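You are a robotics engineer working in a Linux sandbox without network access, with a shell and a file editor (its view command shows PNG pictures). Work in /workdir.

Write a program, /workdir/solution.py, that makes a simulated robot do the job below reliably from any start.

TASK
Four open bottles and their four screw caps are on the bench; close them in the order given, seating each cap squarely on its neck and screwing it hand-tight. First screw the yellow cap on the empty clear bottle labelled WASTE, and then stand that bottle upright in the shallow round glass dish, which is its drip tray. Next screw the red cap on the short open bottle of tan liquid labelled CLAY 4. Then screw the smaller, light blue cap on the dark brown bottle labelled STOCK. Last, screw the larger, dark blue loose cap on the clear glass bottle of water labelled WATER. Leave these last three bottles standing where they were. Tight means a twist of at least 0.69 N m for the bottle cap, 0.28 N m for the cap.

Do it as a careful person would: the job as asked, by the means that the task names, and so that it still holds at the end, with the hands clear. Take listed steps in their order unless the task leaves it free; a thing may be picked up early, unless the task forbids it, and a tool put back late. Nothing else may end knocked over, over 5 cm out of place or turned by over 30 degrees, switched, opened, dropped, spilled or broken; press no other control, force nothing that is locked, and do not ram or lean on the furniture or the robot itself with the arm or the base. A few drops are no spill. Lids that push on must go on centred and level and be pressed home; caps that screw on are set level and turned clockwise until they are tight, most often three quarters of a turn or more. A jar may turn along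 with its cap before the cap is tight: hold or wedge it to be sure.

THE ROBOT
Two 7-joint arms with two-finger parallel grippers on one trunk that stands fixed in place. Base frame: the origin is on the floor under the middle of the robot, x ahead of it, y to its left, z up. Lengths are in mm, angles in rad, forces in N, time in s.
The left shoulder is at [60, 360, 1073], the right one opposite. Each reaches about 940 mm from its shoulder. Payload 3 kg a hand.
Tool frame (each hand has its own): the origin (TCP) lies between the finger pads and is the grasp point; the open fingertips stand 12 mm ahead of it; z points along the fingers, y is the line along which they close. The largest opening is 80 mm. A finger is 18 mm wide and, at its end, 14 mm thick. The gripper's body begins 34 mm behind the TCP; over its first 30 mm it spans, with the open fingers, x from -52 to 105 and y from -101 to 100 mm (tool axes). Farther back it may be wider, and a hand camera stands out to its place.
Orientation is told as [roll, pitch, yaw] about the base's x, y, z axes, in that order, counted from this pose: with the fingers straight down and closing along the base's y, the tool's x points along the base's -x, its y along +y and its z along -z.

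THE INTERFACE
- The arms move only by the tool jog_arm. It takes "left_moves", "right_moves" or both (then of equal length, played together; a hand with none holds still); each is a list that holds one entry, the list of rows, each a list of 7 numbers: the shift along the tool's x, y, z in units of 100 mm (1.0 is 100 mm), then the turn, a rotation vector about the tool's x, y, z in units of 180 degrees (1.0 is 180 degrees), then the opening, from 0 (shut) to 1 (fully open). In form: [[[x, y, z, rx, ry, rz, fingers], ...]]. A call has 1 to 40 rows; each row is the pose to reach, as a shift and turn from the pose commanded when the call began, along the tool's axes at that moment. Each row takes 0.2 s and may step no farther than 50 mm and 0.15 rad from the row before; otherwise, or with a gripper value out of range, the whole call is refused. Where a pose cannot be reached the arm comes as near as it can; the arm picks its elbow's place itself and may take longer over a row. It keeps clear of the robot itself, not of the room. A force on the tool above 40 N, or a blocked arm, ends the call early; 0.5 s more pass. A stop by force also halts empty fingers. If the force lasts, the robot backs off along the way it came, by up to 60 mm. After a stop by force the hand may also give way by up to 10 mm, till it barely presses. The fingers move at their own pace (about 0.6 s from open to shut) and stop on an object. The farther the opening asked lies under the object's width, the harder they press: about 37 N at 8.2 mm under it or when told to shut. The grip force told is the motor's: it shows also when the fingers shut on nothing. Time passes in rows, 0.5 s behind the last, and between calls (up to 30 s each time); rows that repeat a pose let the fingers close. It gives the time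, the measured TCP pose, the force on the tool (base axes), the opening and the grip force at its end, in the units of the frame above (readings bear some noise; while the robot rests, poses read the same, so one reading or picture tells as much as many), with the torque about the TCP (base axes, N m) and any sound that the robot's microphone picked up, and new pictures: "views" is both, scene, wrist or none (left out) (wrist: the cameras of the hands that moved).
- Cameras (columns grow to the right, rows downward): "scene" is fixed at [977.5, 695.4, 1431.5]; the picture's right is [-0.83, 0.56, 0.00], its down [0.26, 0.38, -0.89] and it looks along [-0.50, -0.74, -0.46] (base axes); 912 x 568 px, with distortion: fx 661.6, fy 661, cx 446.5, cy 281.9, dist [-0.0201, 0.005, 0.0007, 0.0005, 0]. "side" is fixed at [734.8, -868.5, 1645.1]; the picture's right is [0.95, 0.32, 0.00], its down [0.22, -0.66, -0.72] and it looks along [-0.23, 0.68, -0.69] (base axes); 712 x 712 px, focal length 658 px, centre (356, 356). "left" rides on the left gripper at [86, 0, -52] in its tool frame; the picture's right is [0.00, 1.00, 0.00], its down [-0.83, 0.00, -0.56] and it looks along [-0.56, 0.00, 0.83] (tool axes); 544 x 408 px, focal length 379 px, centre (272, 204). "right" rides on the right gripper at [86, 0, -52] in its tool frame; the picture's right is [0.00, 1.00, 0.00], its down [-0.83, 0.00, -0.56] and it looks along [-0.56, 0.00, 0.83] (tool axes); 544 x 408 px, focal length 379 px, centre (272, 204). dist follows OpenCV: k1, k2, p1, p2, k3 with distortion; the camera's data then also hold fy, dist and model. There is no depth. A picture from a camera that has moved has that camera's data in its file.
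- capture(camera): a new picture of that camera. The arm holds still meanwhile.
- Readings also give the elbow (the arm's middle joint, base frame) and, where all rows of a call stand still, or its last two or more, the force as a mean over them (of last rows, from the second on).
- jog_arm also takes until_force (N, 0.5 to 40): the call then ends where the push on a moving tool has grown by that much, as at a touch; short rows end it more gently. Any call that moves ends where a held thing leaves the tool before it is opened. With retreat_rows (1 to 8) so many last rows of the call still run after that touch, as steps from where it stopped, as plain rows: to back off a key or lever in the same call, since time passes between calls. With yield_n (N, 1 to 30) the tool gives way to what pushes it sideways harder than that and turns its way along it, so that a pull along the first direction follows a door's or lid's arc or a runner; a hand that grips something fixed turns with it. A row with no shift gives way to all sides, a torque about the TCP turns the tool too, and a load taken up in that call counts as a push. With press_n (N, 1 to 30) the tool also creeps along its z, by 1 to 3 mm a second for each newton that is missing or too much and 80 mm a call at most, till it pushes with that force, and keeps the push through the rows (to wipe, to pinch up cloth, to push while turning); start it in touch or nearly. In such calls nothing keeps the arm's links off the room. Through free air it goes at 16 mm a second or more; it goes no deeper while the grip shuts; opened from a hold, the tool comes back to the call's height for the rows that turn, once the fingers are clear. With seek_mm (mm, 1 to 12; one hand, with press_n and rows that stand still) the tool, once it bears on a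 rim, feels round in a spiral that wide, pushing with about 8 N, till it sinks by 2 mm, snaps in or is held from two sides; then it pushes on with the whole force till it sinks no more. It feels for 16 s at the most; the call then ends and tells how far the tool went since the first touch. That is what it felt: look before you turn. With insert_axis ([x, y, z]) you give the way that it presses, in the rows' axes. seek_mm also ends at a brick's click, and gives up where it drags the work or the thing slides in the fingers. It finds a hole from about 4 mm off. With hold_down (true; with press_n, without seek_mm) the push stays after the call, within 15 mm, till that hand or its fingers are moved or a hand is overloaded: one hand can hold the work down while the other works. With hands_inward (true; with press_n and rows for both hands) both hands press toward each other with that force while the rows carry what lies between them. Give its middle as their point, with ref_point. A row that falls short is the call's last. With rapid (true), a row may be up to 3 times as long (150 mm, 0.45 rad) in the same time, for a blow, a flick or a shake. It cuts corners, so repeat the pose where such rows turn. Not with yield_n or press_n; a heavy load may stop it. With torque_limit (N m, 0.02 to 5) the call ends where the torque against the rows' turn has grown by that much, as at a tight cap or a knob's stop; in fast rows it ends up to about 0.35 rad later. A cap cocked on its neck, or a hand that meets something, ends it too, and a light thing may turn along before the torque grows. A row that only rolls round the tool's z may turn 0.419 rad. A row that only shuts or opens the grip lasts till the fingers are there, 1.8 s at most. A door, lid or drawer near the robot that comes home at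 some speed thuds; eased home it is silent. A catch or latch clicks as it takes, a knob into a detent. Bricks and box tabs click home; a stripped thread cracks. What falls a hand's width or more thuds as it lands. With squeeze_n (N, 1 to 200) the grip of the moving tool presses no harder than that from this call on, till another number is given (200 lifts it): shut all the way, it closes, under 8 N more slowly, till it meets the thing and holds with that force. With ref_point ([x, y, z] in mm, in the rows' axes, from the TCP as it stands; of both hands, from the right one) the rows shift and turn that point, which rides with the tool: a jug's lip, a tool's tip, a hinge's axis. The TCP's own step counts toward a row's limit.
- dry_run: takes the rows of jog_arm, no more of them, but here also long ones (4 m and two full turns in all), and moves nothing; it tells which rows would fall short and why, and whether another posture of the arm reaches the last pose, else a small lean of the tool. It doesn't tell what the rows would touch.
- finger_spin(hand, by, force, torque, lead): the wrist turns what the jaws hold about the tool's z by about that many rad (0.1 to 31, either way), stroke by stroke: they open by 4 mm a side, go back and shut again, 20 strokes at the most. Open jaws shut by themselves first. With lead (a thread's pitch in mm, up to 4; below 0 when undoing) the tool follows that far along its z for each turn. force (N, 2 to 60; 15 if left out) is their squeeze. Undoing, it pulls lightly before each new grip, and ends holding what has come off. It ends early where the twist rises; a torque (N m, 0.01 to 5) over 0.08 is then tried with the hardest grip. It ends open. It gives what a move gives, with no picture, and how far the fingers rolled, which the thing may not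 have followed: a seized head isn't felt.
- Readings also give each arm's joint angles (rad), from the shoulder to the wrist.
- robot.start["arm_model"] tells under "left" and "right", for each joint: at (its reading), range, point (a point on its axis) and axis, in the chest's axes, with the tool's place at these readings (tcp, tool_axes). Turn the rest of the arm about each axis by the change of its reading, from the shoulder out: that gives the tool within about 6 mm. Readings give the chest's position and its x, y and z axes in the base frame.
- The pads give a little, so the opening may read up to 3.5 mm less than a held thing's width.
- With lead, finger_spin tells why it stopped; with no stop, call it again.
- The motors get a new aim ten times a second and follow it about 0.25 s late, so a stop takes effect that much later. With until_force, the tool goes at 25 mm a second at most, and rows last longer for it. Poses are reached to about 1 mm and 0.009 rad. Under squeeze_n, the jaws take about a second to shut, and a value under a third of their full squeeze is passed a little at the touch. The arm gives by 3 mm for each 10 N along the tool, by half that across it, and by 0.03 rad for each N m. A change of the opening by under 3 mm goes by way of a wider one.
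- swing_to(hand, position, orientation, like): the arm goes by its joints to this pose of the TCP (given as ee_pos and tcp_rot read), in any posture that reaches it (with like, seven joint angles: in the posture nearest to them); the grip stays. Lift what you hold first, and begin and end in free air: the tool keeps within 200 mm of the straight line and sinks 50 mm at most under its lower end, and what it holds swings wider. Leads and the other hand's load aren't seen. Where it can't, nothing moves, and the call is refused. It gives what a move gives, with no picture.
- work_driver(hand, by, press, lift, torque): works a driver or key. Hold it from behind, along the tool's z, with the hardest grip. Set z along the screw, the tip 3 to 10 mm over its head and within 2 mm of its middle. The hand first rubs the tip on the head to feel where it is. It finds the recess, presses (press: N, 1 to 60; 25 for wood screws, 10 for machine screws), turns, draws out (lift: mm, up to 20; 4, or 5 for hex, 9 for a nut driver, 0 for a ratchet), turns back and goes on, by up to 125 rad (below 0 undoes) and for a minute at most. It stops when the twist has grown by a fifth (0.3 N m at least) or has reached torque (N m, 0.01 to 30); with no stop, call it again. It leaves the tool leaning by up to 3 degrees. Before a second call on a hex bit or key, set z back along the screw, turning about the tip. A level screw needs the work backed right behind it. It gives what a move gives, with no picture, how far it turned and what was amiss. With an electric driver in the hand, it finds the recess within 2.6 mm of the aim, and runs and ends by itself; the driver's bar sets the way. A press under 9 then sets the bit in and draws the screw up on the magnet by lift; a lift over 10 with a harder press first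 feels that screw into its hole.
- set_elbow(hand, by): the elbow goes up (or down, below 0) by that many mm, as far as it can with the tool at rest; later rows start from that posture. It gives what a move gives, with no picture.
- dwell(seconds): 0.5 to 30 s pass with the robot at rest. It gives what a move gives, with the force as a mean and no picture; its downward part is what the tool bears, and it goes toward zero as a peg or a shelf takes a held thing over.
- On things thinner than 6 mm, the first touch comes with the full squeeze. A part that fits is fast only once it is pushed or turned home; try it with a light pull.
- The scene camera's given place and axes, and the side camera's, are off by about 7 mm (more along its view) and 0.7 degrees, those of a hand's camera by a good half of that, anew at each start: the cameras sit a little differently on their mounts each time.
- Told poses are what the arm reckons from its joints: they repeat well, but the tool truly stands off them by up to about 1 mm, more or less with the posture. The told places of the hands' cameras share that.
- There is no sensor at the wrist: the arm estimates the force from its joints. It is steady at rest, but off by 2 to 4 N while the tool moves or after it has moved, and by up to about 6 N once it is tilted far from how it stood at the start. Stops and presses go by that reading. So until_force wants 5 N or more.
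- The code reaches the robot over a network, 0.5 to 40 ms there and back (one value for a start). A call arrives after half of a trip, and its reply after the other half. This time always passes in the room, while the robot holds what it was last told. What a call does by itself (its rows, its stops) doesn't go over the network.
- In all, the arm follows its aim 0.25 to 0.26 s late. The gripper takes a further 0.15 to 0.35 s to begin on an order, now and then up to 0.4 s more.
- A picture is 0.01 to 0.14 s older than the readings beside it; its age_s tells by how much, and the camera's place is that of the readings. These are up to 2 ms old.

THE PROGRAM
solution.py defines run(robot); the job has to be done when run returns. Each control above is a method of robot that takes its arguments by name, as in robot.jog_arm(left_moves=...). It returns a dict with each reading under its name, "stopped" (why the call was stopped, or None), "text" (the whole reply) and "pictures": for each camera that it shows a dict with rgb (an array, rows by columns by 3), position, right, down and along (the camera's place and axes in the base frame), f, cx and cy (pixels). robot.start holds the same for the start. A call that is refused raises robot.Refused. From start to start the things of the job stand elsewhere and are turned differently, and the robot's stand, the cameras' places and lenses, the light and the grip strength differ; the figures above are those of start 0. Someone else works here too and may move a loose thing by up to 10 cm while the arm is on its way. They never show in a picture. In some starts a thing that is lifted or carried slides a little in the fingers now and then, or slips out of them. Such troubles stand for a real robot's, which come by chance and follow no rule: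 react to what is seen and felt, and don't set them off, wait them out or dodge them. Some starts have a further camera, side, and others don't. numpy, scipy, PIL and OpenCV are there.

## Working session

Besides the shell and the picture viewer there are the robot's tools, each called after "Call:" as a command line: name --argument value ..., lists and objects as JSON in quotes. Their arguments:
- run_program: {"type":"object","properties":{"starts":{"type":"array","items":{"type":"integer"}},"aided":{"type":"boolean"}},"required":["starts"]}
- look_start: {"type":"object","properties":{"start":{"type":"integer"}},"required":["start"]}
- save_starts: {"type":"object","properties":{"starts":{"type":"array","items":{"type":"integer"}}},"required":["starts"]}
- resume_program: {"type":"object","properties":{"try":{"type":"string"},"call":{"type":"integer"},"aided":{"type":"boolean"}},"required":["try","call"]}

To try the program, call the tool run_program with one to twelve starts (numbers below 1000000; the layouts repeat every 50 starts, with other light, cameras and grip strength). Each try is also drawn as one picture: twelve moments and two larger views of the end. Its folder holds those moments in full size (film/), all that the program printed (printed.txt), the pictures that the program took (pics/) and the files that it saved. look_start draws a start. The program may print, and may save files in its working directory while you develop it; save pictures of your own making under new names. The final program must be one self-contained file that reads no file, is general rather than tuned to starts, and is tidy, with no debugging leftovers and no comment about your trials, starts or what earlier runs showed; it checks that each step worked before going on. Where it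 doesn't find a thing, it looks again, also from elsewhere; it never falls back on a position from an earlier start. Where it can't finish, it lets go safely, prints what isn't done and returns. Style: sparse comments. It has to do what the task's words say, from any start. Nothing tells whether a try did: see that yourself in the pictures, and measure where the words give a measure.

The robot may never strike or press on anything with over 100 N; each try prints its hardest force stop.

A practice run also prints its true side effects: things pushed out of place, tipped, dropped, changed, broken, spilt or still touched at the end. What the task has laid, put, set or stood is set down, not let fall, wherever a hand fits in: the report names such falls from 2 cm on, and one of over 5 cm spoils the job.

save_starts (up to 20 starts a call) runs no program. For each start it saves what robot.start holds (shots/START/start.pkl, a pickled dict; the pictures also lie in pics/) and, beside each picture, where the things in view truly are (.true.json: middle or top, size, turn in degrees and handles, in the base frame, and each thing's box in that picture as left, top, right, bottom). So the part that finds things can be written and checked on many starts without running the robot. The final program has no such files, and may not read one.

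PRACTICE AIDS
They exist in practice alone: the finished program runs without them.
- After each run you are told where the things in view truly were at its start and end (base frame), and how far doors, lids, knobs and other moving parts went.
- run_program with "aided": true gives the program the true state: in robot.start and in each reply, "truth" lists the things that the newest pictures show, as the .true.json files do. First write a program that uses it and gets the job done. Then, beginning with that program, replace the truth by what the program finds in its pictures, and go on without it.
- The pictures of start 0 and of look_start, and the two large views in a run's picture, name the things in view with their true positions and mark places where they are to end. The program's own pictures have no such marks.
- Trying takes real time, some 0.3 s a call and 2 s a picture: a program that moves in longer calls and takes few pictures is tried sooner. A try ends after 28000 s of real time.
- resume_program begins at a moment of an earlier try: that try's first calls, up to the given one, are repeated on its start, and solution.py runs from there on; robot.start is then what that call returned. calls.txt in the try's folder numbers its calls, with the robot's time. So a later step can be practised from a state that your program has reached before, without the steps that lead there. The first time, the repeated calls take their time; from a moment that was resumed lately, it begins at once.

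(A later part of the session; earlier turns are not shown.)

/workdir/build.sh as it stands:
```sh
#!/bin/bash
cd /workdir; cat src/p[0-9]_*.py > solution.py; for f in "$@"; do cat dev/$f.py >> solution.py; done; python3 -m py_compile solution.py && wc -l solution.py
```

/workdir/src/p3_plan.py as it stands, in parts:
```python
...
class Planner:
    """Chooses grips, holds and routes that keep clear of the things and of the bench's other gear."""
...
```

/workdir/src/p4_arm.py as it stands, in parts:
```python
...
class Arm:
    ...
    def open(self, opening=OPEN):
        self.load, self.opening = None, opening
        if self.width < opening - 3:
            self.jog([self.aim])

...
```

View /workdir/runs/042_start4135/film.png

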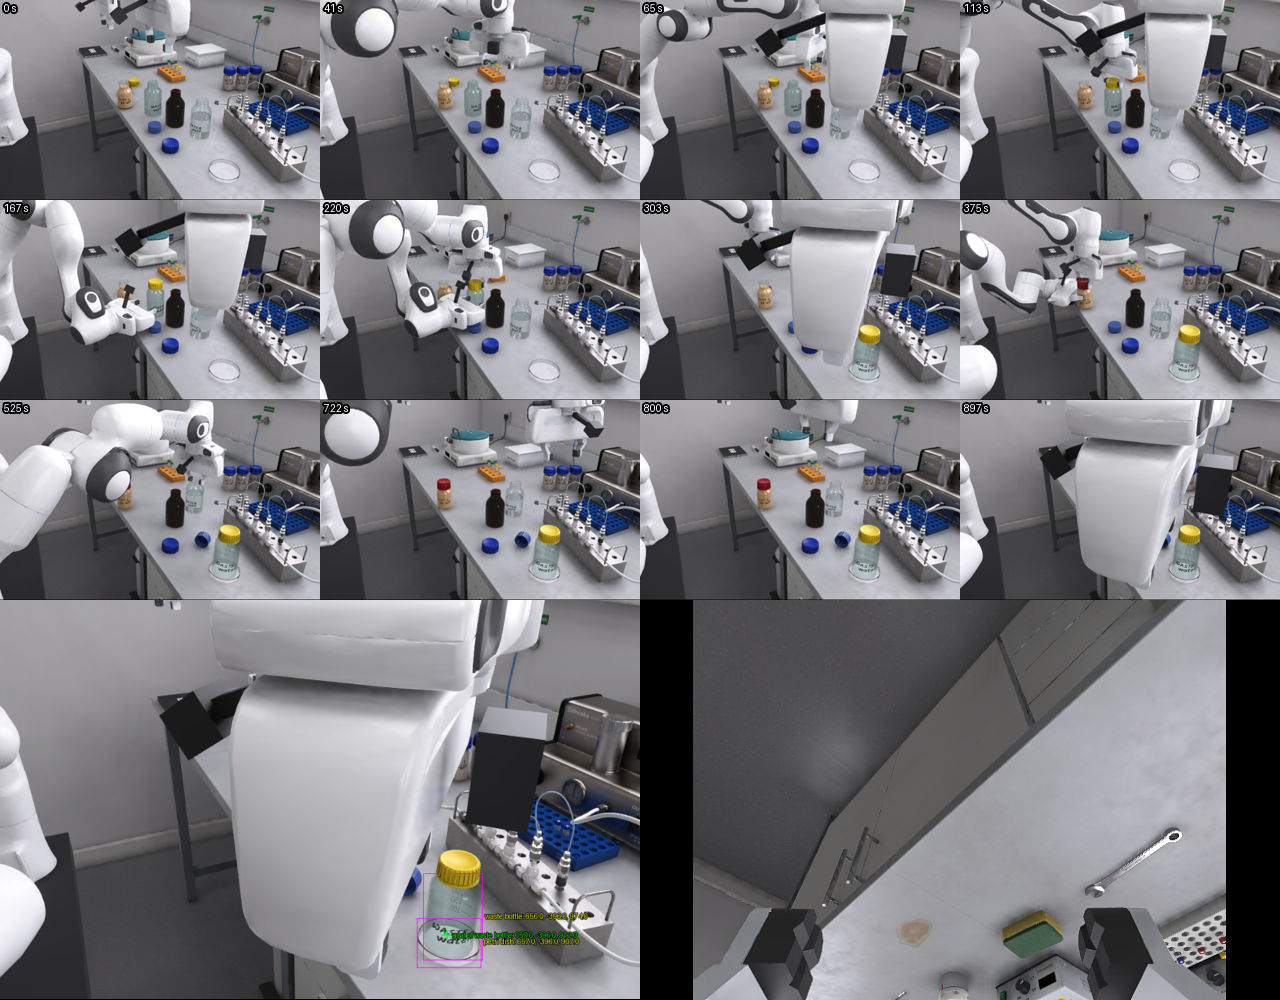

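```bash
cd /workdir; grep -n "left the tool" runs/042_start4135/calls.txt | cut -c1-300; sed -n '1,3p' runs/042_start4135/calls.txt | cut -c1-250; ls runs/042_start4135/pics | tr '\n' ' '; cat dev/pm.py; cat src/p3_plan.py
```

```text
1 2.0 s jog_arm
2 3.7 s jog_arm
3 4.6 s jog_arm
000_left.json 000_left.png 000_right.json 000_right.png 000_scene.json 000_scene.png 000_side.json 000_side.png 003_left.json 003_left.png 006_left.json 006_left.png 008_left.json 008_left.png 010_left.json 010_left.png 015_right.json 015_right.png 017_right.json 017_right.png 020_right.json 020_right.png 022_right.json 022_right.png 025_right.json 025_right.png 027_right.json 027_right.png 030_right.json 030_right.png 036_left.json 036_left.png 038_left.json 038_left.png 041_left.json 041_left.png 043_left.json 043_left.png 046_left.json 046_left.png 050_left.json 050_left.png 054_right.json 054_right.png 058_left.json 058_left.png 064_left.json 064_left.png 080_left.json 080_left.png 083_left.json 083_left.png 085_left.json 085_left.png 090_left.json 090_left.png 093_left.json 093_left.png 099_left.json 099_left.png 106_left.json 106_left.png 159_left.json 159_left.png 161_left.json 161_left.png 165_right.json 165_right.png 167_right.json 167_right.png 172_right.json 172_right.png 175_right.json 175_right.png 182_right.json 182_right.png 184_right.json 184_right.png 187_left.json 187_left.png 190_left.json 190_left.png 195_left.json 195_left.png 211_left.json 211_left.png 214_left.json 214_left.png 221_right.json 221_right.png 262_left.json 262_left.png 266_right.json 266_right.png 268_right.json 268_right.png 270_right.json 270_right.png 280_right.json 280_right.png 282_right.json 282_right.png 285_right.json 285_right.png 288_right.json 288_right.png 291_right.json 291_right.png 294_right.json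 294_right.png 296_right.json 296_right.png 298_right.json 298_right.png 302_right.json 302_right.png 306_right.json 306_right.png 310_right.json 310_right.png 315_right.json 315_right.png 317_right.json 317_right.png 319_right.json 319_right.png 321_right.json 321_right.png 323_right.json 323_right.png 326_right.json 326_right.png 328_right.json 328_right.png 331_right.json 331_right.png 333_right.json 333_right.png 337_right.json 337_right.png 342_right.json 342_right.png 344_right.json 344_right.png 346_right.json 346_right.png 348_right.json 348_right.png 350_right.json 350_right.png 353_right.json 353_right.png 355_right.json 355_right.png 357_right.json 357_right.png 360_right.json 360_right.png 362_right.json 362_right.png 365_right.json 365_right.png 369_right.json 369_right.png 372_right.json 372_right.png 374_right.json 374_right.png 377_right.json 377_right.png 379_right.json 379_right.png 381_right.json 381_right.png 383_right.json 383_right.png 385_right.json 385_right.png 388_right.json 388_right.png 390_right.json 390_right.png 394_right.json 394_right.png 397_right.json 397_right.png 399_right.json 399_right.png 401_right.json 401_right.png 403_right.json 403_right.png 405_right.json 405_right.png 407_right.json 407_right.png 409_right.json 409_right.png 411_right.json 411_right.png 414_right.json 414_right.png 416_right.json 416_right.png 419_right.json 419_right.png 422_right.json 422_right.png 424_right.json 424_right.png 426_right.json 426_right.png 428_right.json 428_right.png 430_right.json 430_right.png 433_right.json 433_right.png 435_right.json 435_right.png 437_right.json 437_right.png 439_right.json 439_right.png 441_right.json 441_right.png 444_right.json 444_right.png 448_right.json 448_right.png 451_right.json 451_right.png 454_right.json 454_right.png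 456_right.json 456_right.png 458_right.json 458_right.png 460_right.json 460_right.png 463_right.json 463_right.png 465_right.json 465_right.png 467_right.json 467_right.png 469_right.json 469_right.png 472_right.json 472_right.png 477_right.json 477_right.png 479_right.json 479_right.png 481_right.json 481_right.png 483_right.json 483_right.png 486_right.json 486_right.png 488_right.json 488_right.png 490_right.json 490_right.png 492_right.json 492_right.png 494_right.json 494_right.png 496_right.json 496_right.png 500_right.json 500_right.png import sys,glob,re
from PIL import Image,ImageDraw
r,a,b=sys.argv[1],int(sys.argv[2]),int(sys.argv[3])
num=lambda p:int(re.findall(r'(\d+)_\w+\.png',p)[0])
ps=[p for p in sorted(glob.glob(f'runs/{r}/pics/*.png'),key=num) if a<=num(p)<=b]
c=6;W,H=272,204
M=Image.new('RGB',(c*W,H*((len(ps)+c-1)//c)))
for i,p in enumerate(ps):
    im=Image.open(p).convert('RGB').resize((W,H),Image.LANCZOS)
    ImageDraw.Draw(im).text((3,3),p.split('/')[-1],fill=(255,0,0))
    M.paste(im,(i%c*W,i//c*H))
M.save('v/pm.png')


def box_points(x, y, z, pitch=8):
    axes = [np.linspace(a, b, int((b - a) / pitch) + 2) for a, b in (x, y, z)]
    points = np.stack(np.meshgrid(*axes, indexing='ij'), -1)
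    shell = np.ones(points.shape[:3], bool)
    shell[1:-1, 1:-1, 1:-1] = False
    return points[shell]


CAMERA_PLACE = np.array([86.0, 0.0, -52.0])
CAMERA_AXES = np.array([[0.83, 0, 0.56], [0, 1, 0], [-0.56, 0, 0.83]])
PALM = np.concatenate([
    box_points((-20, 20), (-102, 102), (-55, -34)),
    box_points((-26, 26), (-104, 104), (-125, -55), 13),
    box_points((-33, 33), (-93, 93), (-152, -112), 14),
    box_points((-52, -28), (-17, 17), (-82, -45), 5),
    box_points((-13, 13), (-13, 13), (-13, 13), 4) @ CAMERA_AXES + [94, 0, -65],
    np.linspace((30, 0, -88), (80, 0, -68), 8),
    [(45 * math.cos(a), 45 * math.sin(a), z) for a in np.arange(0, 6.28, 0.314) for z in range(-260, -109, 15)]])
FINGER = np.concatenate([box_points((-9.5, 9.5), (0, 15), (-7, 12)), box_points((-10, 10), (4, 22), (-20, -7)),
                         box_points((-11, 11), (10, 27), (-34, -20))])

OPEN = 80.0
AJAR = 72.0
BITE = 7.0
FIRST_TURN = math.radians(120)
HOLD_SHORT = 5.0
LOW_LIFT = 17.0
YAW_STEP = math.radians(10)
TILTS = np.radians([0, -10, 10, -20, 20, -28, 28])
STEEPEST = np.radians([-33, 45])
WRIST_REACH = (215.0, 703.0)

Stroke = namedtuple('Stroke', 'arm tilt first last')
Hold = namedtuple('Hold', 'arm azimuth height standoff posture')
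Route = namedtuple('Route', 'arm tilt offset lift path')


def hand_points(tcp, tool, opening=OPEN):
    finger = FINGER + [0, opening / 2, 0]
    return tcp + np.concatenate([PALM, finger, finger * [1, -1, 1]]) @ tool.T


def from_above(yaw, tilt=0.0):
    return Rot.from_euler('xyz', [0, tilt, yaw]).as_matrix() @ TOOL_DOWN


def from_side(azimuth):
    ahead = np.r_[heading(azimuth), 0]
    return np.stack([UP, np.cross(ahead, UP), ahead], 1)


def hold_pose(xy, hold, back=HOLD_SHORT, height=None):
    return above(xy - back * heading(hold.azimuth), height or hold.height), from_side(hold.azimuth)


def hold_way(xy, hold):
    """The poses of a holding hand: high up, where it sees the bottle, down beside it, round it."""
    stations = [(90, 300), (90, 220), (hold.standoff, 205), (hold.standoff, 130), (hold.standoff, hold.height)]
    return [hold_pose(xy, hold, *station) for station in stations] + [hold_pose(xy, hold)]


def longest_run(flags):
    edges = np.flatnonzero(np.diff(np.r_[0, np.asarray(flags, int), 0])).reshape(-1, 2)
    return max(edges, key=lambda run: run[1] - run[0], default=(0, 0))


class Planner:
    """Chooses grips, holds and routes that keep clear of the things and of the bench's other gear."""

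    def __init__(self, arms, bench):
        self.arms, self.bench = arms, bench
        self.obstacles, self.tried = [], []

    def without(self, things, *left_out):
        self.obstacles = [t for t in things if t.name not in [x.name for x in left_out]]
        return self

    def gaps(self, points):
        gap = points[:, 2] - BENCH - self.bench.height[self.bench.grid.index(points)]
        for thing in self.obstacles:
            radial = np.hypot(points[:, 0] - thing.xy[0], points[:, 1] - thing.xy[1])
            for radius, top in thing.cylinders():
                gap = np.minimum(gap, np.maximum(radial - radius, points[:, 2] - BENCH - top))
        return gap

    def clear(self, tcp, tool, opening=OPEN, margin=3.5):
        return self.gaps(hand_points(tcp, tool, opening)).min() >= margin

    def forearm_clear(self, arm, tcp, tool):
        posture = arm.natural(tcp, tool)
        if posture is None:
            return False
        centres, radii = arm.chain.balls(posture)
        return (self.gaps(centres) - radii)[:-2].min() > 8

    def stroke(self, arm, xy, height, tilt, hold=None):
        """The longest clockwise sweep of a hand that grips from above."""
        yaws = arm.bearing(xy) + arm.yaw_offsets()
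        tcp = above(xy, height)
        if hold:
            other = cKDTree(hand_points(*hold_pose(xy, hold)))
            centres, radii = hold.arm.chain.balls(hold.posture[-1])

        def free(yaw):
            tool = from_above(yaw, tilt)
            if not (arm.reaches(tcp, tool) and arm.reaches(tcp + 45 * UP, tool, 8) and self.clear(tcp, tool, AJAR)):
                return False
            if not hold:
                return True
            posture = arm.natural(tcp, tool)
            if posture is None or other.query(hand_points(tcp, tool), distance_upper_bound=9)[0].min() < 8:
                return False
            own, sizes = arm.chain.balls(posture)
            return (np.linalg.norm(own[:, None] - centres, axis=2) - sizes[:, None] - radii).min() > 25

        start, end = longest_run([free(yaw) for yaw in yaws])
        return Stroke(arm, tilt, yaws[end - 1], yaws[start]) if end > start else None

    def best_stroke(self, arms, xy, height, hold=None, least=0.6):
        best, best_worth = None, -math.inf
        for tilt in TILTS:
            if best_worth >= 2.0 - 4 * abs(tilt):
                break
            for arm in arms:
                stroke = self.stroke(arm, xy, height, tilt, hold)
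                if stroke and stroke.first - stroke.last >= least:
                    worth = min(stroke.first - stroke.last, 2.0) - 4 * abs(tilt)
                    if worth > best_worth:
                        best, best_worth = stroke, worth
        return best

    def grip_yaw(self, arm, thing, tilt):
        """The handiest yaw for taking a thing from above, or None."""
        tcp = above(thing.xy, thing.top - BITE)
        worth = {}
        for offset in arm.yaw_offsets():
            yaw = arm.bearing(thing.xy) + offset
            tool = from_above(yaw, tilt)
            if arm.reaches(tcp, tool) and arm.reaches(above(thing.xy, 160), tool, 8):
                points = hand_points(tcp, tool, AJAR)
                gaps = self.gaps(points)
                if gaps.min() >= 3.5 and (abs(tilt) < 0.5 or arm.at_ease(tcp, tool)):
                    worth[yaw] = gaps[gaps < points[:, 2] - BENCH].min(initial=20) - abs(offset)
        ranked = sorted(worth, key=worth.get, reverse=True)
        return next((yaw for yaw in ranked if self.forearm_clear(arm, tcp, from_above(yaw, tilt))), None)

    def capping(self, cap, bottle, things):
        """The yaw for taking a cap and the stroke for starting it on the bottle, or None."""
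        height = bottle.kind.height
        for least, tilt in itertools.product((0.8, 0.4), TILTS):
            for arm in sorted(self.arms, key=lambda arm: max(arm.range_to(cap.xy), arm.range_to(bottle.xy))):
                yaw = self.without(things, cap).grip_yaw(arm, cap, tilt)
                stroke = yaw is not None and self.without(things, cap, bottle).stroke(arm, bottle.xy, height, tilt)
                if stroke and stroke.first - stroke.last > least:
                    first = max(arm.bearing(bottle.xy) + FIRST_TURN / 2, stroke.last + FIRST_TURN)
                    return yaw, stroke._replace(first=min(first, stroke.first))
        return None

    def holds(self, arm, xy):
        """Level grips round a bottle's body, the roomiest first."""
        found = []
        for azimuth in arm.bearing(xy) + np.radians(np.arange(-100, 101, 8)):
            if any(distance(xy, place) < 30 and abs(azimuth - angle) < 0.2 for place, angle in self.tried):
                continue
            for height in (58.0, 68.0):
                hold = Hold(arm, azimuth, height, 0, None)
                tcp, tool = hold_pose(xy, hold)
                if distance(tcp - 207 * tool[:, 2], arm.chain.shoulder) > WRIST_REACH[1]:
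                    break
                room = []
                for back in (HOLD_SHORT, 22, 40, 58):
                    points = hand_points(*hold_pose(xy, hold, back))
                    gaps = self.gaps(points)
                    if gaps.min() < 4.5:
                        break
                    room.append(gaps[gaps < points[:, 2] - BENCH].min(initial=25))
                    hold = hold._replace(standoff=back)
                if len(room) < 2:
                    continue
                postures, margin = self.hold_postures(xy, hold)
                if margin > 0.15:
                    worth = min(room) / 25 + hold.standoff / 58 + 2 * min(margin, 0.5)
                    found.append((worth, hold._replace(posture=postures)))
                break
        return [hold for _, hold in sorted(found, key=lambda pair: -pair[0])]

    def hold_postures(self, xy, hold):
        """Joint angles on the way down and in, and their least margin to the limits."""
        chain, other = hold.arm.chain, next(arm for arm in self.arms if arm is not hold.arm)
        options = [chain.postures(*pose, 120) for pose in hold_way(xy, hold)]
        best = (None, 0.0)
        if not all(len(q) for q, _ in options):
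            return best
        for q, margin in sorted(zip(*options[-1]), key=lambda pair: abs(pair[0][2]))[:8]:
            postures = [q]
            for others, margins in options[-2::-1]:
                steps = np.linalg.norm(others - postures[0], axis=1)
                k = steps.argmin()
                margin = min(margin, margins[k]) if steps[k] < 0.7 else 0
                postures.insert(0, others[k])
            margin = min(margin, q[3] - 0.6, q[5]) - 0.1 * abs(q[2])
            if margin > best[1]:
                centres, radii = chain.balls(q)
                apart = min(other.range_to(centre) - radius for centre, radius in zip(centres, radii)) > 130
                if apart and centres[0, 2] > BENCH + 200 and (self.gaps(centres) - radii)[:-2].min() > 12:
                    best = (postures, margin)
        return best

    def tightening(self, bottle, xy):
        """A hold for one hand and a stroke for the other, with the bottle at xy."""
        height = bottle.top - BITE
        for turner in sorted(self.arms, key=lambda arm: arm.range_to(xy)):
            holder = next(arm for arm in self.arms if arm is not turner)
            if turner.range_to(xy) > 890:
                continue
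            for hold in self.holds(holder, xy)[:4]:
                stroke = self.best_stroke([turner], xy, height, hold)
                if stroke:
                    return hold, stroke
        return None

    def room(self, thing, lift=0.0, overhang=False):
        """For each cell, the gap round a thing whose foot is there at this height."""
        grid, free = self.bench.grid, (self.bench.top | overhang) & (self.bench.height <= max(lift - 8, 0))
        gap = grid.cell * (ndimage.distance_transform_edt(free) - 0.5)
        for other in self.obstacles:
            if other.top > lift - 8:
                gap = np.minimum(gap, np.linalg.norm(grid.xy - other.xy, axis=2) - other.kind.radius)
        return gap - thing.kind.radius

    def ranges(self, arm):
        return np.linalg.norm(self.bench.grid.xy - arm.chain.shoulder[:2], axis=2)

    def spots(self, thing, near):
        """Free places on the bare bench, the near and roomy ones first."""
        places, room = self.bench.grid.xy[::2, ::2], self.room(thing)[::2, ::2]
        cost = np.linalg.norm(places - near, axis=2) + 12 * np.maximum(27 - room, 0)
        return places[room > 14][np.argsort(cost[room > 14])[:500]]

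    def path(self, start, goal, room, risk=0.0):
        """A short way through the cells with room, which prefers wide gaps and low risk."""
        grid = self.bench.grid
        toll = np.where(room > 4, 1 + (np.maximum(32 - room, 0) / 9) ** 2 + risk, math.inf)
        first, last = (tuple(int(i) for i in grid.index(np.asarray(p))) for p in (start, goal))
        for end in (first, last):
            way_out = (np.linalg.norm(grid.xy - grid.xy[end], axis=2) < 55) & (room >= room[end])
            toll[way_out] = np.minimum(toll[way_out], 30)
        queue, came = [(0.0, first, None)], {}
        while queue and last not in came:
            cost, cell, parent = heapq.heappop(queue)
            if cell in came:
                continue
            came[cell] = parent
            for di, dj in ((1, 0), (0, 1), (-1, 0), (0, -1), (1, 1), (1, -1), (-1, 1), (-1, -1)):
                to = (cell[0] + di, cell[1] + dj)
                if to not in came and 0 <= to[0] < grid.shape[0] and 0 <= to[1] < grid.shape[1] and toll[to] < 99:
                    heapq.heappush(queue, (cost + math.hypot(di, dj) * toll[to], to, cell))
        if last not in came:
            return None
        cells = [last]
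        while came[cells[-1]]:
            cells.append(came[cells[-1]])
        path = np.array([start] + [grid.xy[c] for c in cells[-2:0:-1]] + [goal])
        for _ in range(3):
            path[1:-1] = (path[:-2] + 2 * path[1:-1] + path[2:]) / 4
        return path

    def route(self, thing, goal, arms, least_lift=LOW_LIFT):
        """How one of the arms can carry a thing to the goal, as low and as upright as may be."""
        if self.room(thing, overhang=True)[self.bench.grid.index(goal)] < -7:
            return None
        height = thing.top - BITE
        width = 2 * thing.cylinders()[-1][0]
        risk = np.clip(-self.room(thing) / 6, 0, 6)
        for lift, overhang in ((least_lift, False), (46.0, False), (46.0, True), (165.0, False)):
            room = self.room(thing, lift, overhang)
            for tilt in TILTS:
                for arm in arms:
                    ranges, ends = self.ranges(arm), [arm.range_to(thing.xy), arm.range_to(goal)]
                    path = None
                    for offset in sorted(arm.yaw_offsets(), key=abs):
                        poses = [(above(xy, height), from_above(arm.bearing(xy) + offset, tilt))
                                 for xy in (thing.xy, goal)]
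                        if not all(arm.reaches(p, R) and arm.reaches(p + max(lift, 45) * UP, R, 8)
                                   and self.clear(p, R, AJAR) for p, R in poses):
                            continue
                        if path is None:
                            span = (ranges < max(*ends, 740) + 5) & (ranges > min(*ends, 400) - 5)
                            path = self.path(thing.xy, goal, np.where(span, room, -math.inf), risk)
                        if path is None:
                            break
                        if all(self.clear(above(xy, height + lift), from_above(arm.bearing(xy) + offset, tilt), width)
                               for xy in path):
                            return Route(arm, tilt, offset, lift, path)
        return None

    def bounce_risk(self):
        """High over the bottles, most over their fronts, from where a falling cap bounces toward the bench's edge."""
        offsets = np.array([self.bench.grid.xy - thing.xy for thing in self.obstacles if thing.kind.neck])
        apart, front = np.linalg.norm(offsets, axis=3), np.maximum(-unit(offsets) @ self.bench.inward, 0)
        return (12 * (apart < 50) + 40 * front * (apart < 80)).max(0)

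    def ferry(self, arm, goal, height, yaw, tilt):
        """Poses that bring the cap in the hand to the goal over bare bench, no higher than need be."""
        cap = arm.load
        level, *angles = arm.station()[2:]
        risk = self.bounce_risk() + 12 * (self.ranges(arm) > max(arm.range_to(goal), 770) + 20)
        path = self.path(arm.tcp[:2], goal, np.maximum(self.room(cap) - 15, 5), risk)
        turn = np.array([yaw - arm.bearing(goal), tilt]) - angles
        shares = np.linspace(0, 1, len(path) + int(np.abs(turn).sum() / 0.2))
        path = np.transpose([np.interp(shares, np.linspace(0, 1, len(path)), part) for part in path.T])
        rim = box_points((-28, 28), (-28, 28), (-27, -26))
        level, stops = min(level + 22, CRUISE), []
        for xy, (offset, lean) in zip(path, angles + np.outer(shares, turn)):
            while level < max(height, 195):
                tcp, tool = arm.within_reach(arm.bearing(xy), arm.range_to(xy), level, offset, lean)
                if self.clear(tcp, tool, arm.width, 14) and self.gaps(tcp + rim).min() > 14:
                    break
                level += 10
            stops.append((level, xy, offset, lean))
        stops.append((height, *stops[-1][1:]))
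        return [arm.within_reach(arm.bearing(xy), arm.range_to(xy), pair[1][0], offset, lean)
                for pair in zip(stops, stops[1:]) for _, xy, offset, lean in pair]

    def fallen_grip(self, tcp, axis):
        """Arm, yaw and tilt for taking a cap across its axis and as squarely as may be, or None."""
        worth = {}
        for arm in self.arms:
            offsets = arm.yaw_offsets()
            if abs(axis[2]) < 0.99:
                first = (math.atan2(axis[1], axis[0]) - arm.bearing(tcp) - offsets[0]) % math.pi
                offsets = np.arange(offsets[0] + first, offsets[-1], math.pi)
            for offset in offsets:
                yaw = arm.bearing(tcp) + offset
                for tilt in np.r_[TILTS, STEEPEST]:
                    tool = from_above(yaw, tilt)
                    if arm.reaches(tcp + 60 * UP, tool) and self.clear(tcp, tool, AJAR) and arm.at_ease(tcp, tool):
                        worth[arm, yaw, tilt] = -tool[:, 2] @ axis - abs(offset) / 200 - arm.range_to(tcp) / 8000
        ranked = sorted(worth, key=worth.get, reverse=True)
        return next((grip for grip in ranked if self.forearm_clear(grip[0], tcp, from_above(*grip[1:]))), None)
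```

```bash
cd /workdir; python3 dev/pm.py 042_start4135 266 365; sed -n 255,285p runs/042_start4135/calls.txt | tr '\n' ';'; cat dev/dbg.py; cat dev/lv.py; cat dev/fg.py
```

```text
255 501.8 s jog_arm;256 504.8 s jog_arm;257 505.7 s jog_arm;258 511.8 s jog_arm;259 512.8 s jog_arm;260 513.5 s jog_arm;261 514.5 s jog_arm;262 517.5 s jog_arm;263 519.3 s jog_arm;264 520.5 s jog_arm;265 521.4 s jog_arm;266 522.2 s jog_arm;267 524.7 s jog_arm;268 525.6 s jog_arm;269 526.6 s jog_arm;270 529.5 s jog_arm;271 530.6 s jog_arm;272 531.7 s jog_arm;273 532.6 s jog_arm;274 535.0 s jog_arm;275 535.9 s jog_arm;276 538.6 s jog_arm;277 539.5 s jog_arm;278 545.5 s jog_arm;279 546.4 s jog_arm;280 548.9 s jog_arm;281 549.8 s jog_arm;282 552.4 s jog_arm;283 553.3 s jog_arm;284 556.2 s jog_arm;285 557.1 s jog_arm;

# ---- development tracing
import time as _time, pickle as _pickle, traceback as _tb
np.set_printoptions(precision=2, suppress=True, linewidth=220)
_log = open('log.txt', 'w'); _S = {'n': 0, 'views': [], 'truth': {}}
def L(*a):
    print(f"{_S['n']:3d} t={_S.get('t', 0):6.1f}", *a, file=_log, flush=True)
def _f(x):
    if isinstance(x, Thing): return f'{x.name}@{x.xy}^{x.foot:.1f}'
    if isinstance(x, Arm): return x.name
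    if isinstance(x, Stroke): return f'Stroke({x.arm.name} tilt {math.degrees(x.tilt):.0f} {math.degrees(x.first):.0f}..{math.degrees(x.last):.0f})'
    if isinstance(x, Hold): return f'Hold({x.arm.name} az {math.degrees(x.azimuth):.0f} h {x.height} so {x.standoff} q {x.posture[-1]})'
    if isinstance(x, Route): return f'Route({x.arm.name} tilt {math.degrees(x.tilt):.0f} off {math.degrees(x.offset):.0f} lift {x.lift} {x.path[0]}->{x.path[-1]} n{len(x.path)})'
    if isinstance(x, View): return f'view{x.n}'
    if isinstance(x, float): return f'{x:.2f}'
    if isinstance(x, (tuple, list)): return '(' + ', '.join(map(_f, x[:8])) + ')'
    if callable(x): return 'fn'
    return str(x)
def _trace(cls, name, enter=True):
    fn = cls[name] if isinstance(cls, dict) else getattr(cls, name)
    def w(*a, **k):
        b = a if isinstance(cls, dict) else a[1:]
        s = ' '.join(map(_f, b[:1] if name in ('belief', 'find', 'capping', 'find_fallen') else b))
        if enter: L('>>', name, s)
        try: r = fn(*a, **k)
        except Exception as e:
            if not getattr(e, 'logged', 0):
                e.logged = 1; L('!! TROUBLE', name, repr(e)); print('!!', _S['n'], name, e)
            raise
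        if not enter and r is not None: L('  =', name, s, '->', _f(r), _f(b[0]) if name in ('confirm', 'trace') else '')
        return r
    if isinstance(cls, dict): cls[name] = w
    else: setattr(cls, name, w)
for n in [n for n in vars(Job) if not n.startswith('_') and n not in ('plan', 'steps', 'attempt')]: _trace(Job, n)
for n in ('survey', 'study', 'review', 'overlook'): _trace(Scene, n)
for n in ('confirm', 'trace', 'seek_fallen', 'gauge_cap', 'best_level', 'left_behind'): _trace(Scene, n, False)
for n in ('capping', 'tightening', 'route', 'fallen_grip'): _trace(Planner, n, False)
for n in ('find', 'find_fallen'): _trace(globals(), n, False)
_sa = surely_above
def surely_above(twists, least):
    r = _sa(twists, least)
    if r and _S.get('tw') is not twists: _S['tw'] = twists; L('TIGHT', np.array(twists[-4:]))
    return r
_look = Arm.look
def _look2(self):
    v = _look(self); v.n = _S['n']
    job = _S['job']
    _S['views'].append(dict(n=v.n, arm=self.name, pic={k: x for k, x in self.readings['pictures'][self.name].items() if k != 'rgb'}, tcp=self.tcp, tool=self.tool, width=self.width, mount=self.mount.copy(), load=self.load and self.load.name,
        things=[(t.name, t.xy, t.foot, t.cap and t.cap.name, t.cap_level) for t in job.scene.things], truth=self.readings.get('truth')))
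    cv2.imwrite(f'view{v.n:03d}.png', np.asarray(self.readings['pictures'][self.name]['rgb'])[..., ::-1])
    return v
Arm.look = _look2
_init = Job.__init__
def _init2(self, robot): _init(self, robot); _S['job'] = self
Job.__init__ = _init2
class _Spy:
    def __init__(s, robot): s.r = robot; s.start = robot.start; s.Refused = robot.Refused
    def __getattr__(s, name):
        def call(**k):
            t0 = _time.time(); r = getattr(s.r, name)(**k); _S['n'] += 1; _S['t'] = r.get('time_s', 0)
            h = k.get('hand') or ('left' if 'left_moves' in k else 'right'); o = 'left' if h == 'right' else 'right'
            rows = k.get(h + '_moves', [[]])[0]
            g = lambda key, h=h: np.array(r[f'{h}_{key}'])
            opts = {a: b for a, b in k.items() if 'moves' not in a and a not in ('position', 'orientation', 'like', 'hand')}
            extra = f" | other F={g('ft_force', o)} M={g('moment', o)} q={g('joint angles')}" if _S['job'].holding else ''
            snd = [l for l in r['text'].split('\n') if not l.startswith(('left_', 'right_', 'chest', 'time_s')) and 'joints allow' not in l and 'png' not in l and l.strip()]
            L(f"     {name[:3]} {h[0]} {len(rows)} {opts or ''} p={g('ee_pos')} r={np.degrees(g('tcp_rot')).round(1)} F={g('ft_force')} M={g('moment')} w={g('gripper_width')} g={g('grip_force')} q3={g('joint angles')[2]:.1f}{extra} {[x[:110] for x in snd] or ''} ({_time.time() - t0:.1f}s)")
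            for t in r.get('truth') or []:
                if t['name'] in ('cap', 'petri dish', 'waste bottle', 'water bottle', 'lab bottle', 'sample bottle', 'bottle cap') and 'views' in k:
                    key = (t['name'], tuple(t['centre']), t.get('yaw'), t.get('tilt'))
                    if key not in _S['truth']: _S['truth'][key] = 1; L('        TRUE', *key, t.get('foot_top_z'))
            return r
        return call
_run = run
def run(robot):
    t0 = _time.time()
    try: _run(_Spy(robot))
    except Exception: L(_tb.format_exc()); print(_tb.format_exc()[-600:])
    job = _S['job']; L('mounts', [a.mount for a in job.arms]); print('real %.0f s, cpu %.0f s, calls %d, views %d' % (_time.time() - t0, _time.process_time(), _S['n'], len(_S['views'])))
    _pickle.dump(dict(views=_S['views'], top=job.scene.bench.top, height=job.scene.bench.height), open('views.pkl', 'wb'))
import pickle,time,sys,glob
sys.path.insert(0,'.'); import mont
exec(''.join(open(f).read() for f in sorted(glob.glob('src/p[0-9]_*.py'))))
np.set_printoptions(precision=2,suppress=True,linewidth=200)
def load(run,only=None):
    D=pickle.load(open(f'runs/{run}/views.pkl','rb'));V={}
    for d in D['views']:
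        if only and d['n'] not in only: continue
        bgr=cv2.imread(f"runs/{run}/view{d['n']:03d}.png")
        v=View(dict(d['pic'],rgb=bgr[...,::-1]),d['mount'],d['tcp'],d['tool'],d['width']);v.d=d;v.bgr=bgr;v.T={}
        for n,xy,foot,cap,lev in d['things']:
            t=Thing(n,xy);t.foot=foot;t.cap=cap and Thing(cap);t.cap_level=lev;v.T[n]=t
        V[d['n']]=v
    return V,D
def overlay(v,things=None,k=2):
    im=cv2.resize(v.bgr,None,fx=k,fy=k,interpolation=cv2.INTER_CUBIC);al=list(v.T.values())
    cv2.drawContours(im,[c*k for c in cv2.findContours(v.blocked,0,1)[0]],-1,(255,0,255))
    for t in things or al:
        p,_,_=v.outline(t,v.hidden(al,t))
        for u in v.project(p): cv2.circle(im,tuple(int(x) for x in np.rint((u+.5)*k-.5)),1,(0,255,0),-1)
    cv2.putText(im,str(v.d['n']),(5,20),0,.7,(0,0,255),2)
    return im
def drawmap(D,things):
    h,top=D['height'],D['top']
    im=cv2.applyColorMap(np.clip(h*1.18,0,255).astype(np.uint8),cv2.COLORMAP_JET);im[h==0]=200;im[~top]=60
    im=cv2.resize(im,None,fx=4,fy=4,interpolation=cv2.INTER_NEAREST)
    for t in things:
        c=(t.xy-[-100,-1150])/10*4+2;cv2.circle(im,(int(c[1]),int(c[0])),int(t.kind.radius*.4),(0,0,0),1)
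    return im[80:,100:-60]
if __name__=='__main__':
    ims=[]
    for a in sys.argv[2:]:
        run,ns=a.split(':');V,D=load(run,[int(n) for n in ns.split(',') if n!='m'])
        ims+=[overlay(v) for v in V.values()]
        if 'm' in ns: ims.append(drawmap(D,list(V.values())[-1].T.values()))
    c=int(sys.argv[1]);mont.mont(ims,'v/m.png',c,min(1088,1500//c))
exec(open('dev/lv.py').read().split("if __name__")[0])
class R: start=pickle.load(open('shots/0/start.pkl','rb'))
ims=[]
for run,n,name,mid,ax in [('013_start1',103,'red cap',[749,222.7,927.5],[.66,-.75,0]),('013_start4',97,'red cap',[791,416,915.5],[0,0,1]),('013_start9',195,'dark blue cap',[723,-349,913],[0,0,1]),
  ('013_start25',59,'yellow cap',[735,178,913],[0,0,1]),('013_start25',84,'red cap',[816,329,927],[-.17,.99,0]),('013_start26',60,'yellow cap',[806,261,913],[0,0,1])]:
    V,D=load(run,range(n-12,n+1));v=V[n];job=Job(R);b=job.scene.bench;b.top,b.height=D['top'],D['height'];job.scene.things=list(v.T.values());cap=v.T[name];mid=np.array(mid,float);ax=unit(np.array(ax,float));cap.xy=mid[:2]
    tcp=mid+ax*ax[2]*(cap.kind.height/2-BITE)
    V0,_=load(run,range(40));b.learn(list(V0.values()),list(list(V0.values())[-1].T.values()));b.learn(list(V.values()),job.scene.things)
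    g=job.plan(cap).fallen_grip(tcp,ax);h=b.height;b.height=0*h;g2=job.plan(cap).fallen_grip(tcp,ax);b.height=h
    print(run,name,g and g[1:],g2 and g2[1:])
    ims+=[np.where(v.bare(job.scene.things)[...,None],v.bgr//2+np.uint8([0,90,0]),v.bgr),cv2.resize(drawmap(D,job.scene.things)[130:-30,150:-130],(544,204))]
mont.mont([np.vstack(ims[i:i+2]) for i in range(0,12,2)],'v/m.png',3,500)
```

View /workdir/v/pm.png

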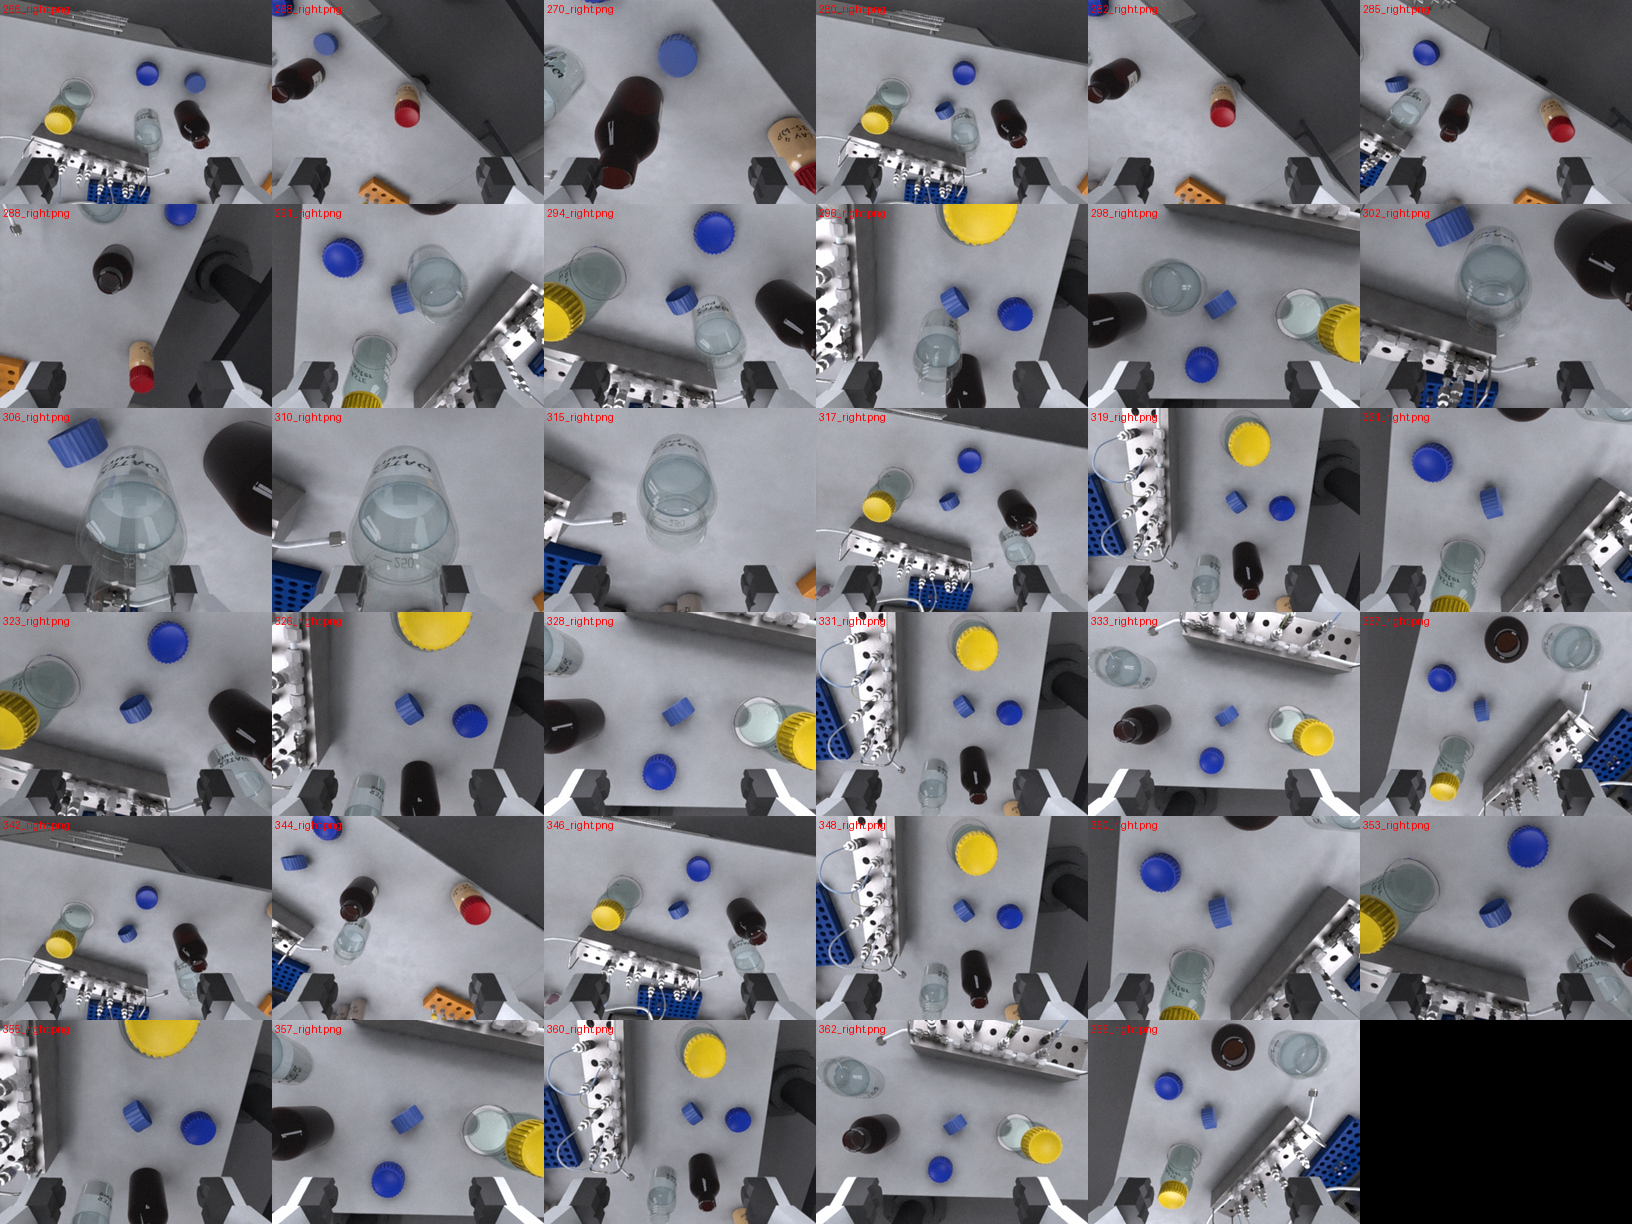

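```bash
cd /workdir; cat > dev/e19.py <<'E'


_fg = Planner.fallen_grip
_count = [0]
def _fg2(self, tcp, axis):
    r = _fg(self, tcp, axis)
    _count[0] += 1
    b = self.bench
    _pickle.dump(dict(tcp=tcp, axis=axis, top=b.top, height=b.height, inward=b.inward, start={k: v for k, v in self.arms[0].robot.start.items() if k != 'pictures'},
                      things=[(t.name, t.xy, t.foot, t.cap and t.cap.name, t.cap_level) for t in _S['job'].scene.things]), open(f'fg{_count[0]}.pkl', 'wb'))
    if r is None and _count[0] >= 3: raise KeyError('enough')
    return r
Planner.fallen_grip = _fg2
E
./build.sh dbg e19
```

```text
2013 solution.py
```

Call:
run_program --starts '[4135]'

```text
start 4135: the program ran to its end; ended at 959 s after 533 calls; force stops 0; side effects: none; picture: runs/043_start4135/film.png
truly, at the start (base frame, mm): waste bottle middle [615.0, 3.0, 970.0], turned 14.0 degrees; petri dish middle [657.0, -396.0, 907.0], turned -69.0 degrees; sample bottle middle [536.0, 114.0, 957.0], turned -17.0 degrees; lab bottle middle [657.0, -101.0, 968.0], turned -167.0 degrees; water bottle middle [700.0, -204.0, 970.0], turned -61.0 degrees; bottle cap middle [580.0, 230.0, 915.0], turned -90.0 degrees; bottle cap middle [570.0, -230.0, 913.0], turned -90.0 degrees; bottle cap middle [650.0, 310.0, 913.0], turned -90.0 degrees; long capillary tube middle [823.0, -396.0, 1072.0]; medium capillary tube middle [850.0, -280.0, 1072.0]; cap middle [570.0, -110.0, 913.0], turned -90.0 degrees; green capillary tube middle [834.0, -343.0, 1037.0]; gas manifold middle [821.0, -265.0, 994.0], turned -90.0 degrees
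truly, at the end (base frame, mm): waste bottle middle [657.0, -396.0, 974.0], turned -33.0 degrees; petri dish middle [657.0, -396.0, 907.0], turned -69.0 degrees; sample bottle middle [534.0, 114.0, 957.0], turned -25.0 degrees; lab bottle middle [713.0, -92.0, 968.0], turned -164.0 degrees; water bottle middle [698.0, -204.0, 970.0], turned -62.0 degrees
truly, parts that move: centrifuge mains switch turns from -12 (shut) to 12 (open) degrees: -12 at the start, -12 to -12 on the way, -12 at the end; centrifuge stop button slides from 0 (shut) to 3 (open) mm: -0 at the start, -0 to -0 on the way, -0 at the end; centrifuge start button slides from 0 (shut) to 3 (open) mm: -0 at the start, -0 to -0 on the way, -0 at the end; top drawer slides from 0 (shut) to 475 (open) mm: 0 at the start, 0 to 0 on the way, 0 at the end
The yellow cap is tight at about 1.21 N m.
The red cap is tight at about 1.13 N m.
!! 234 hover the light blue cap slipped out of the fingers
Trying again: the light blue cap slipped out of the fingers.
The light blue cap is tight at about 0.52 N m.
The dark blue cap is tight at about 1.07 N m.
All four bottles are closed.
real 1160 s, cpu 27 s, calls 533, views 69
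```

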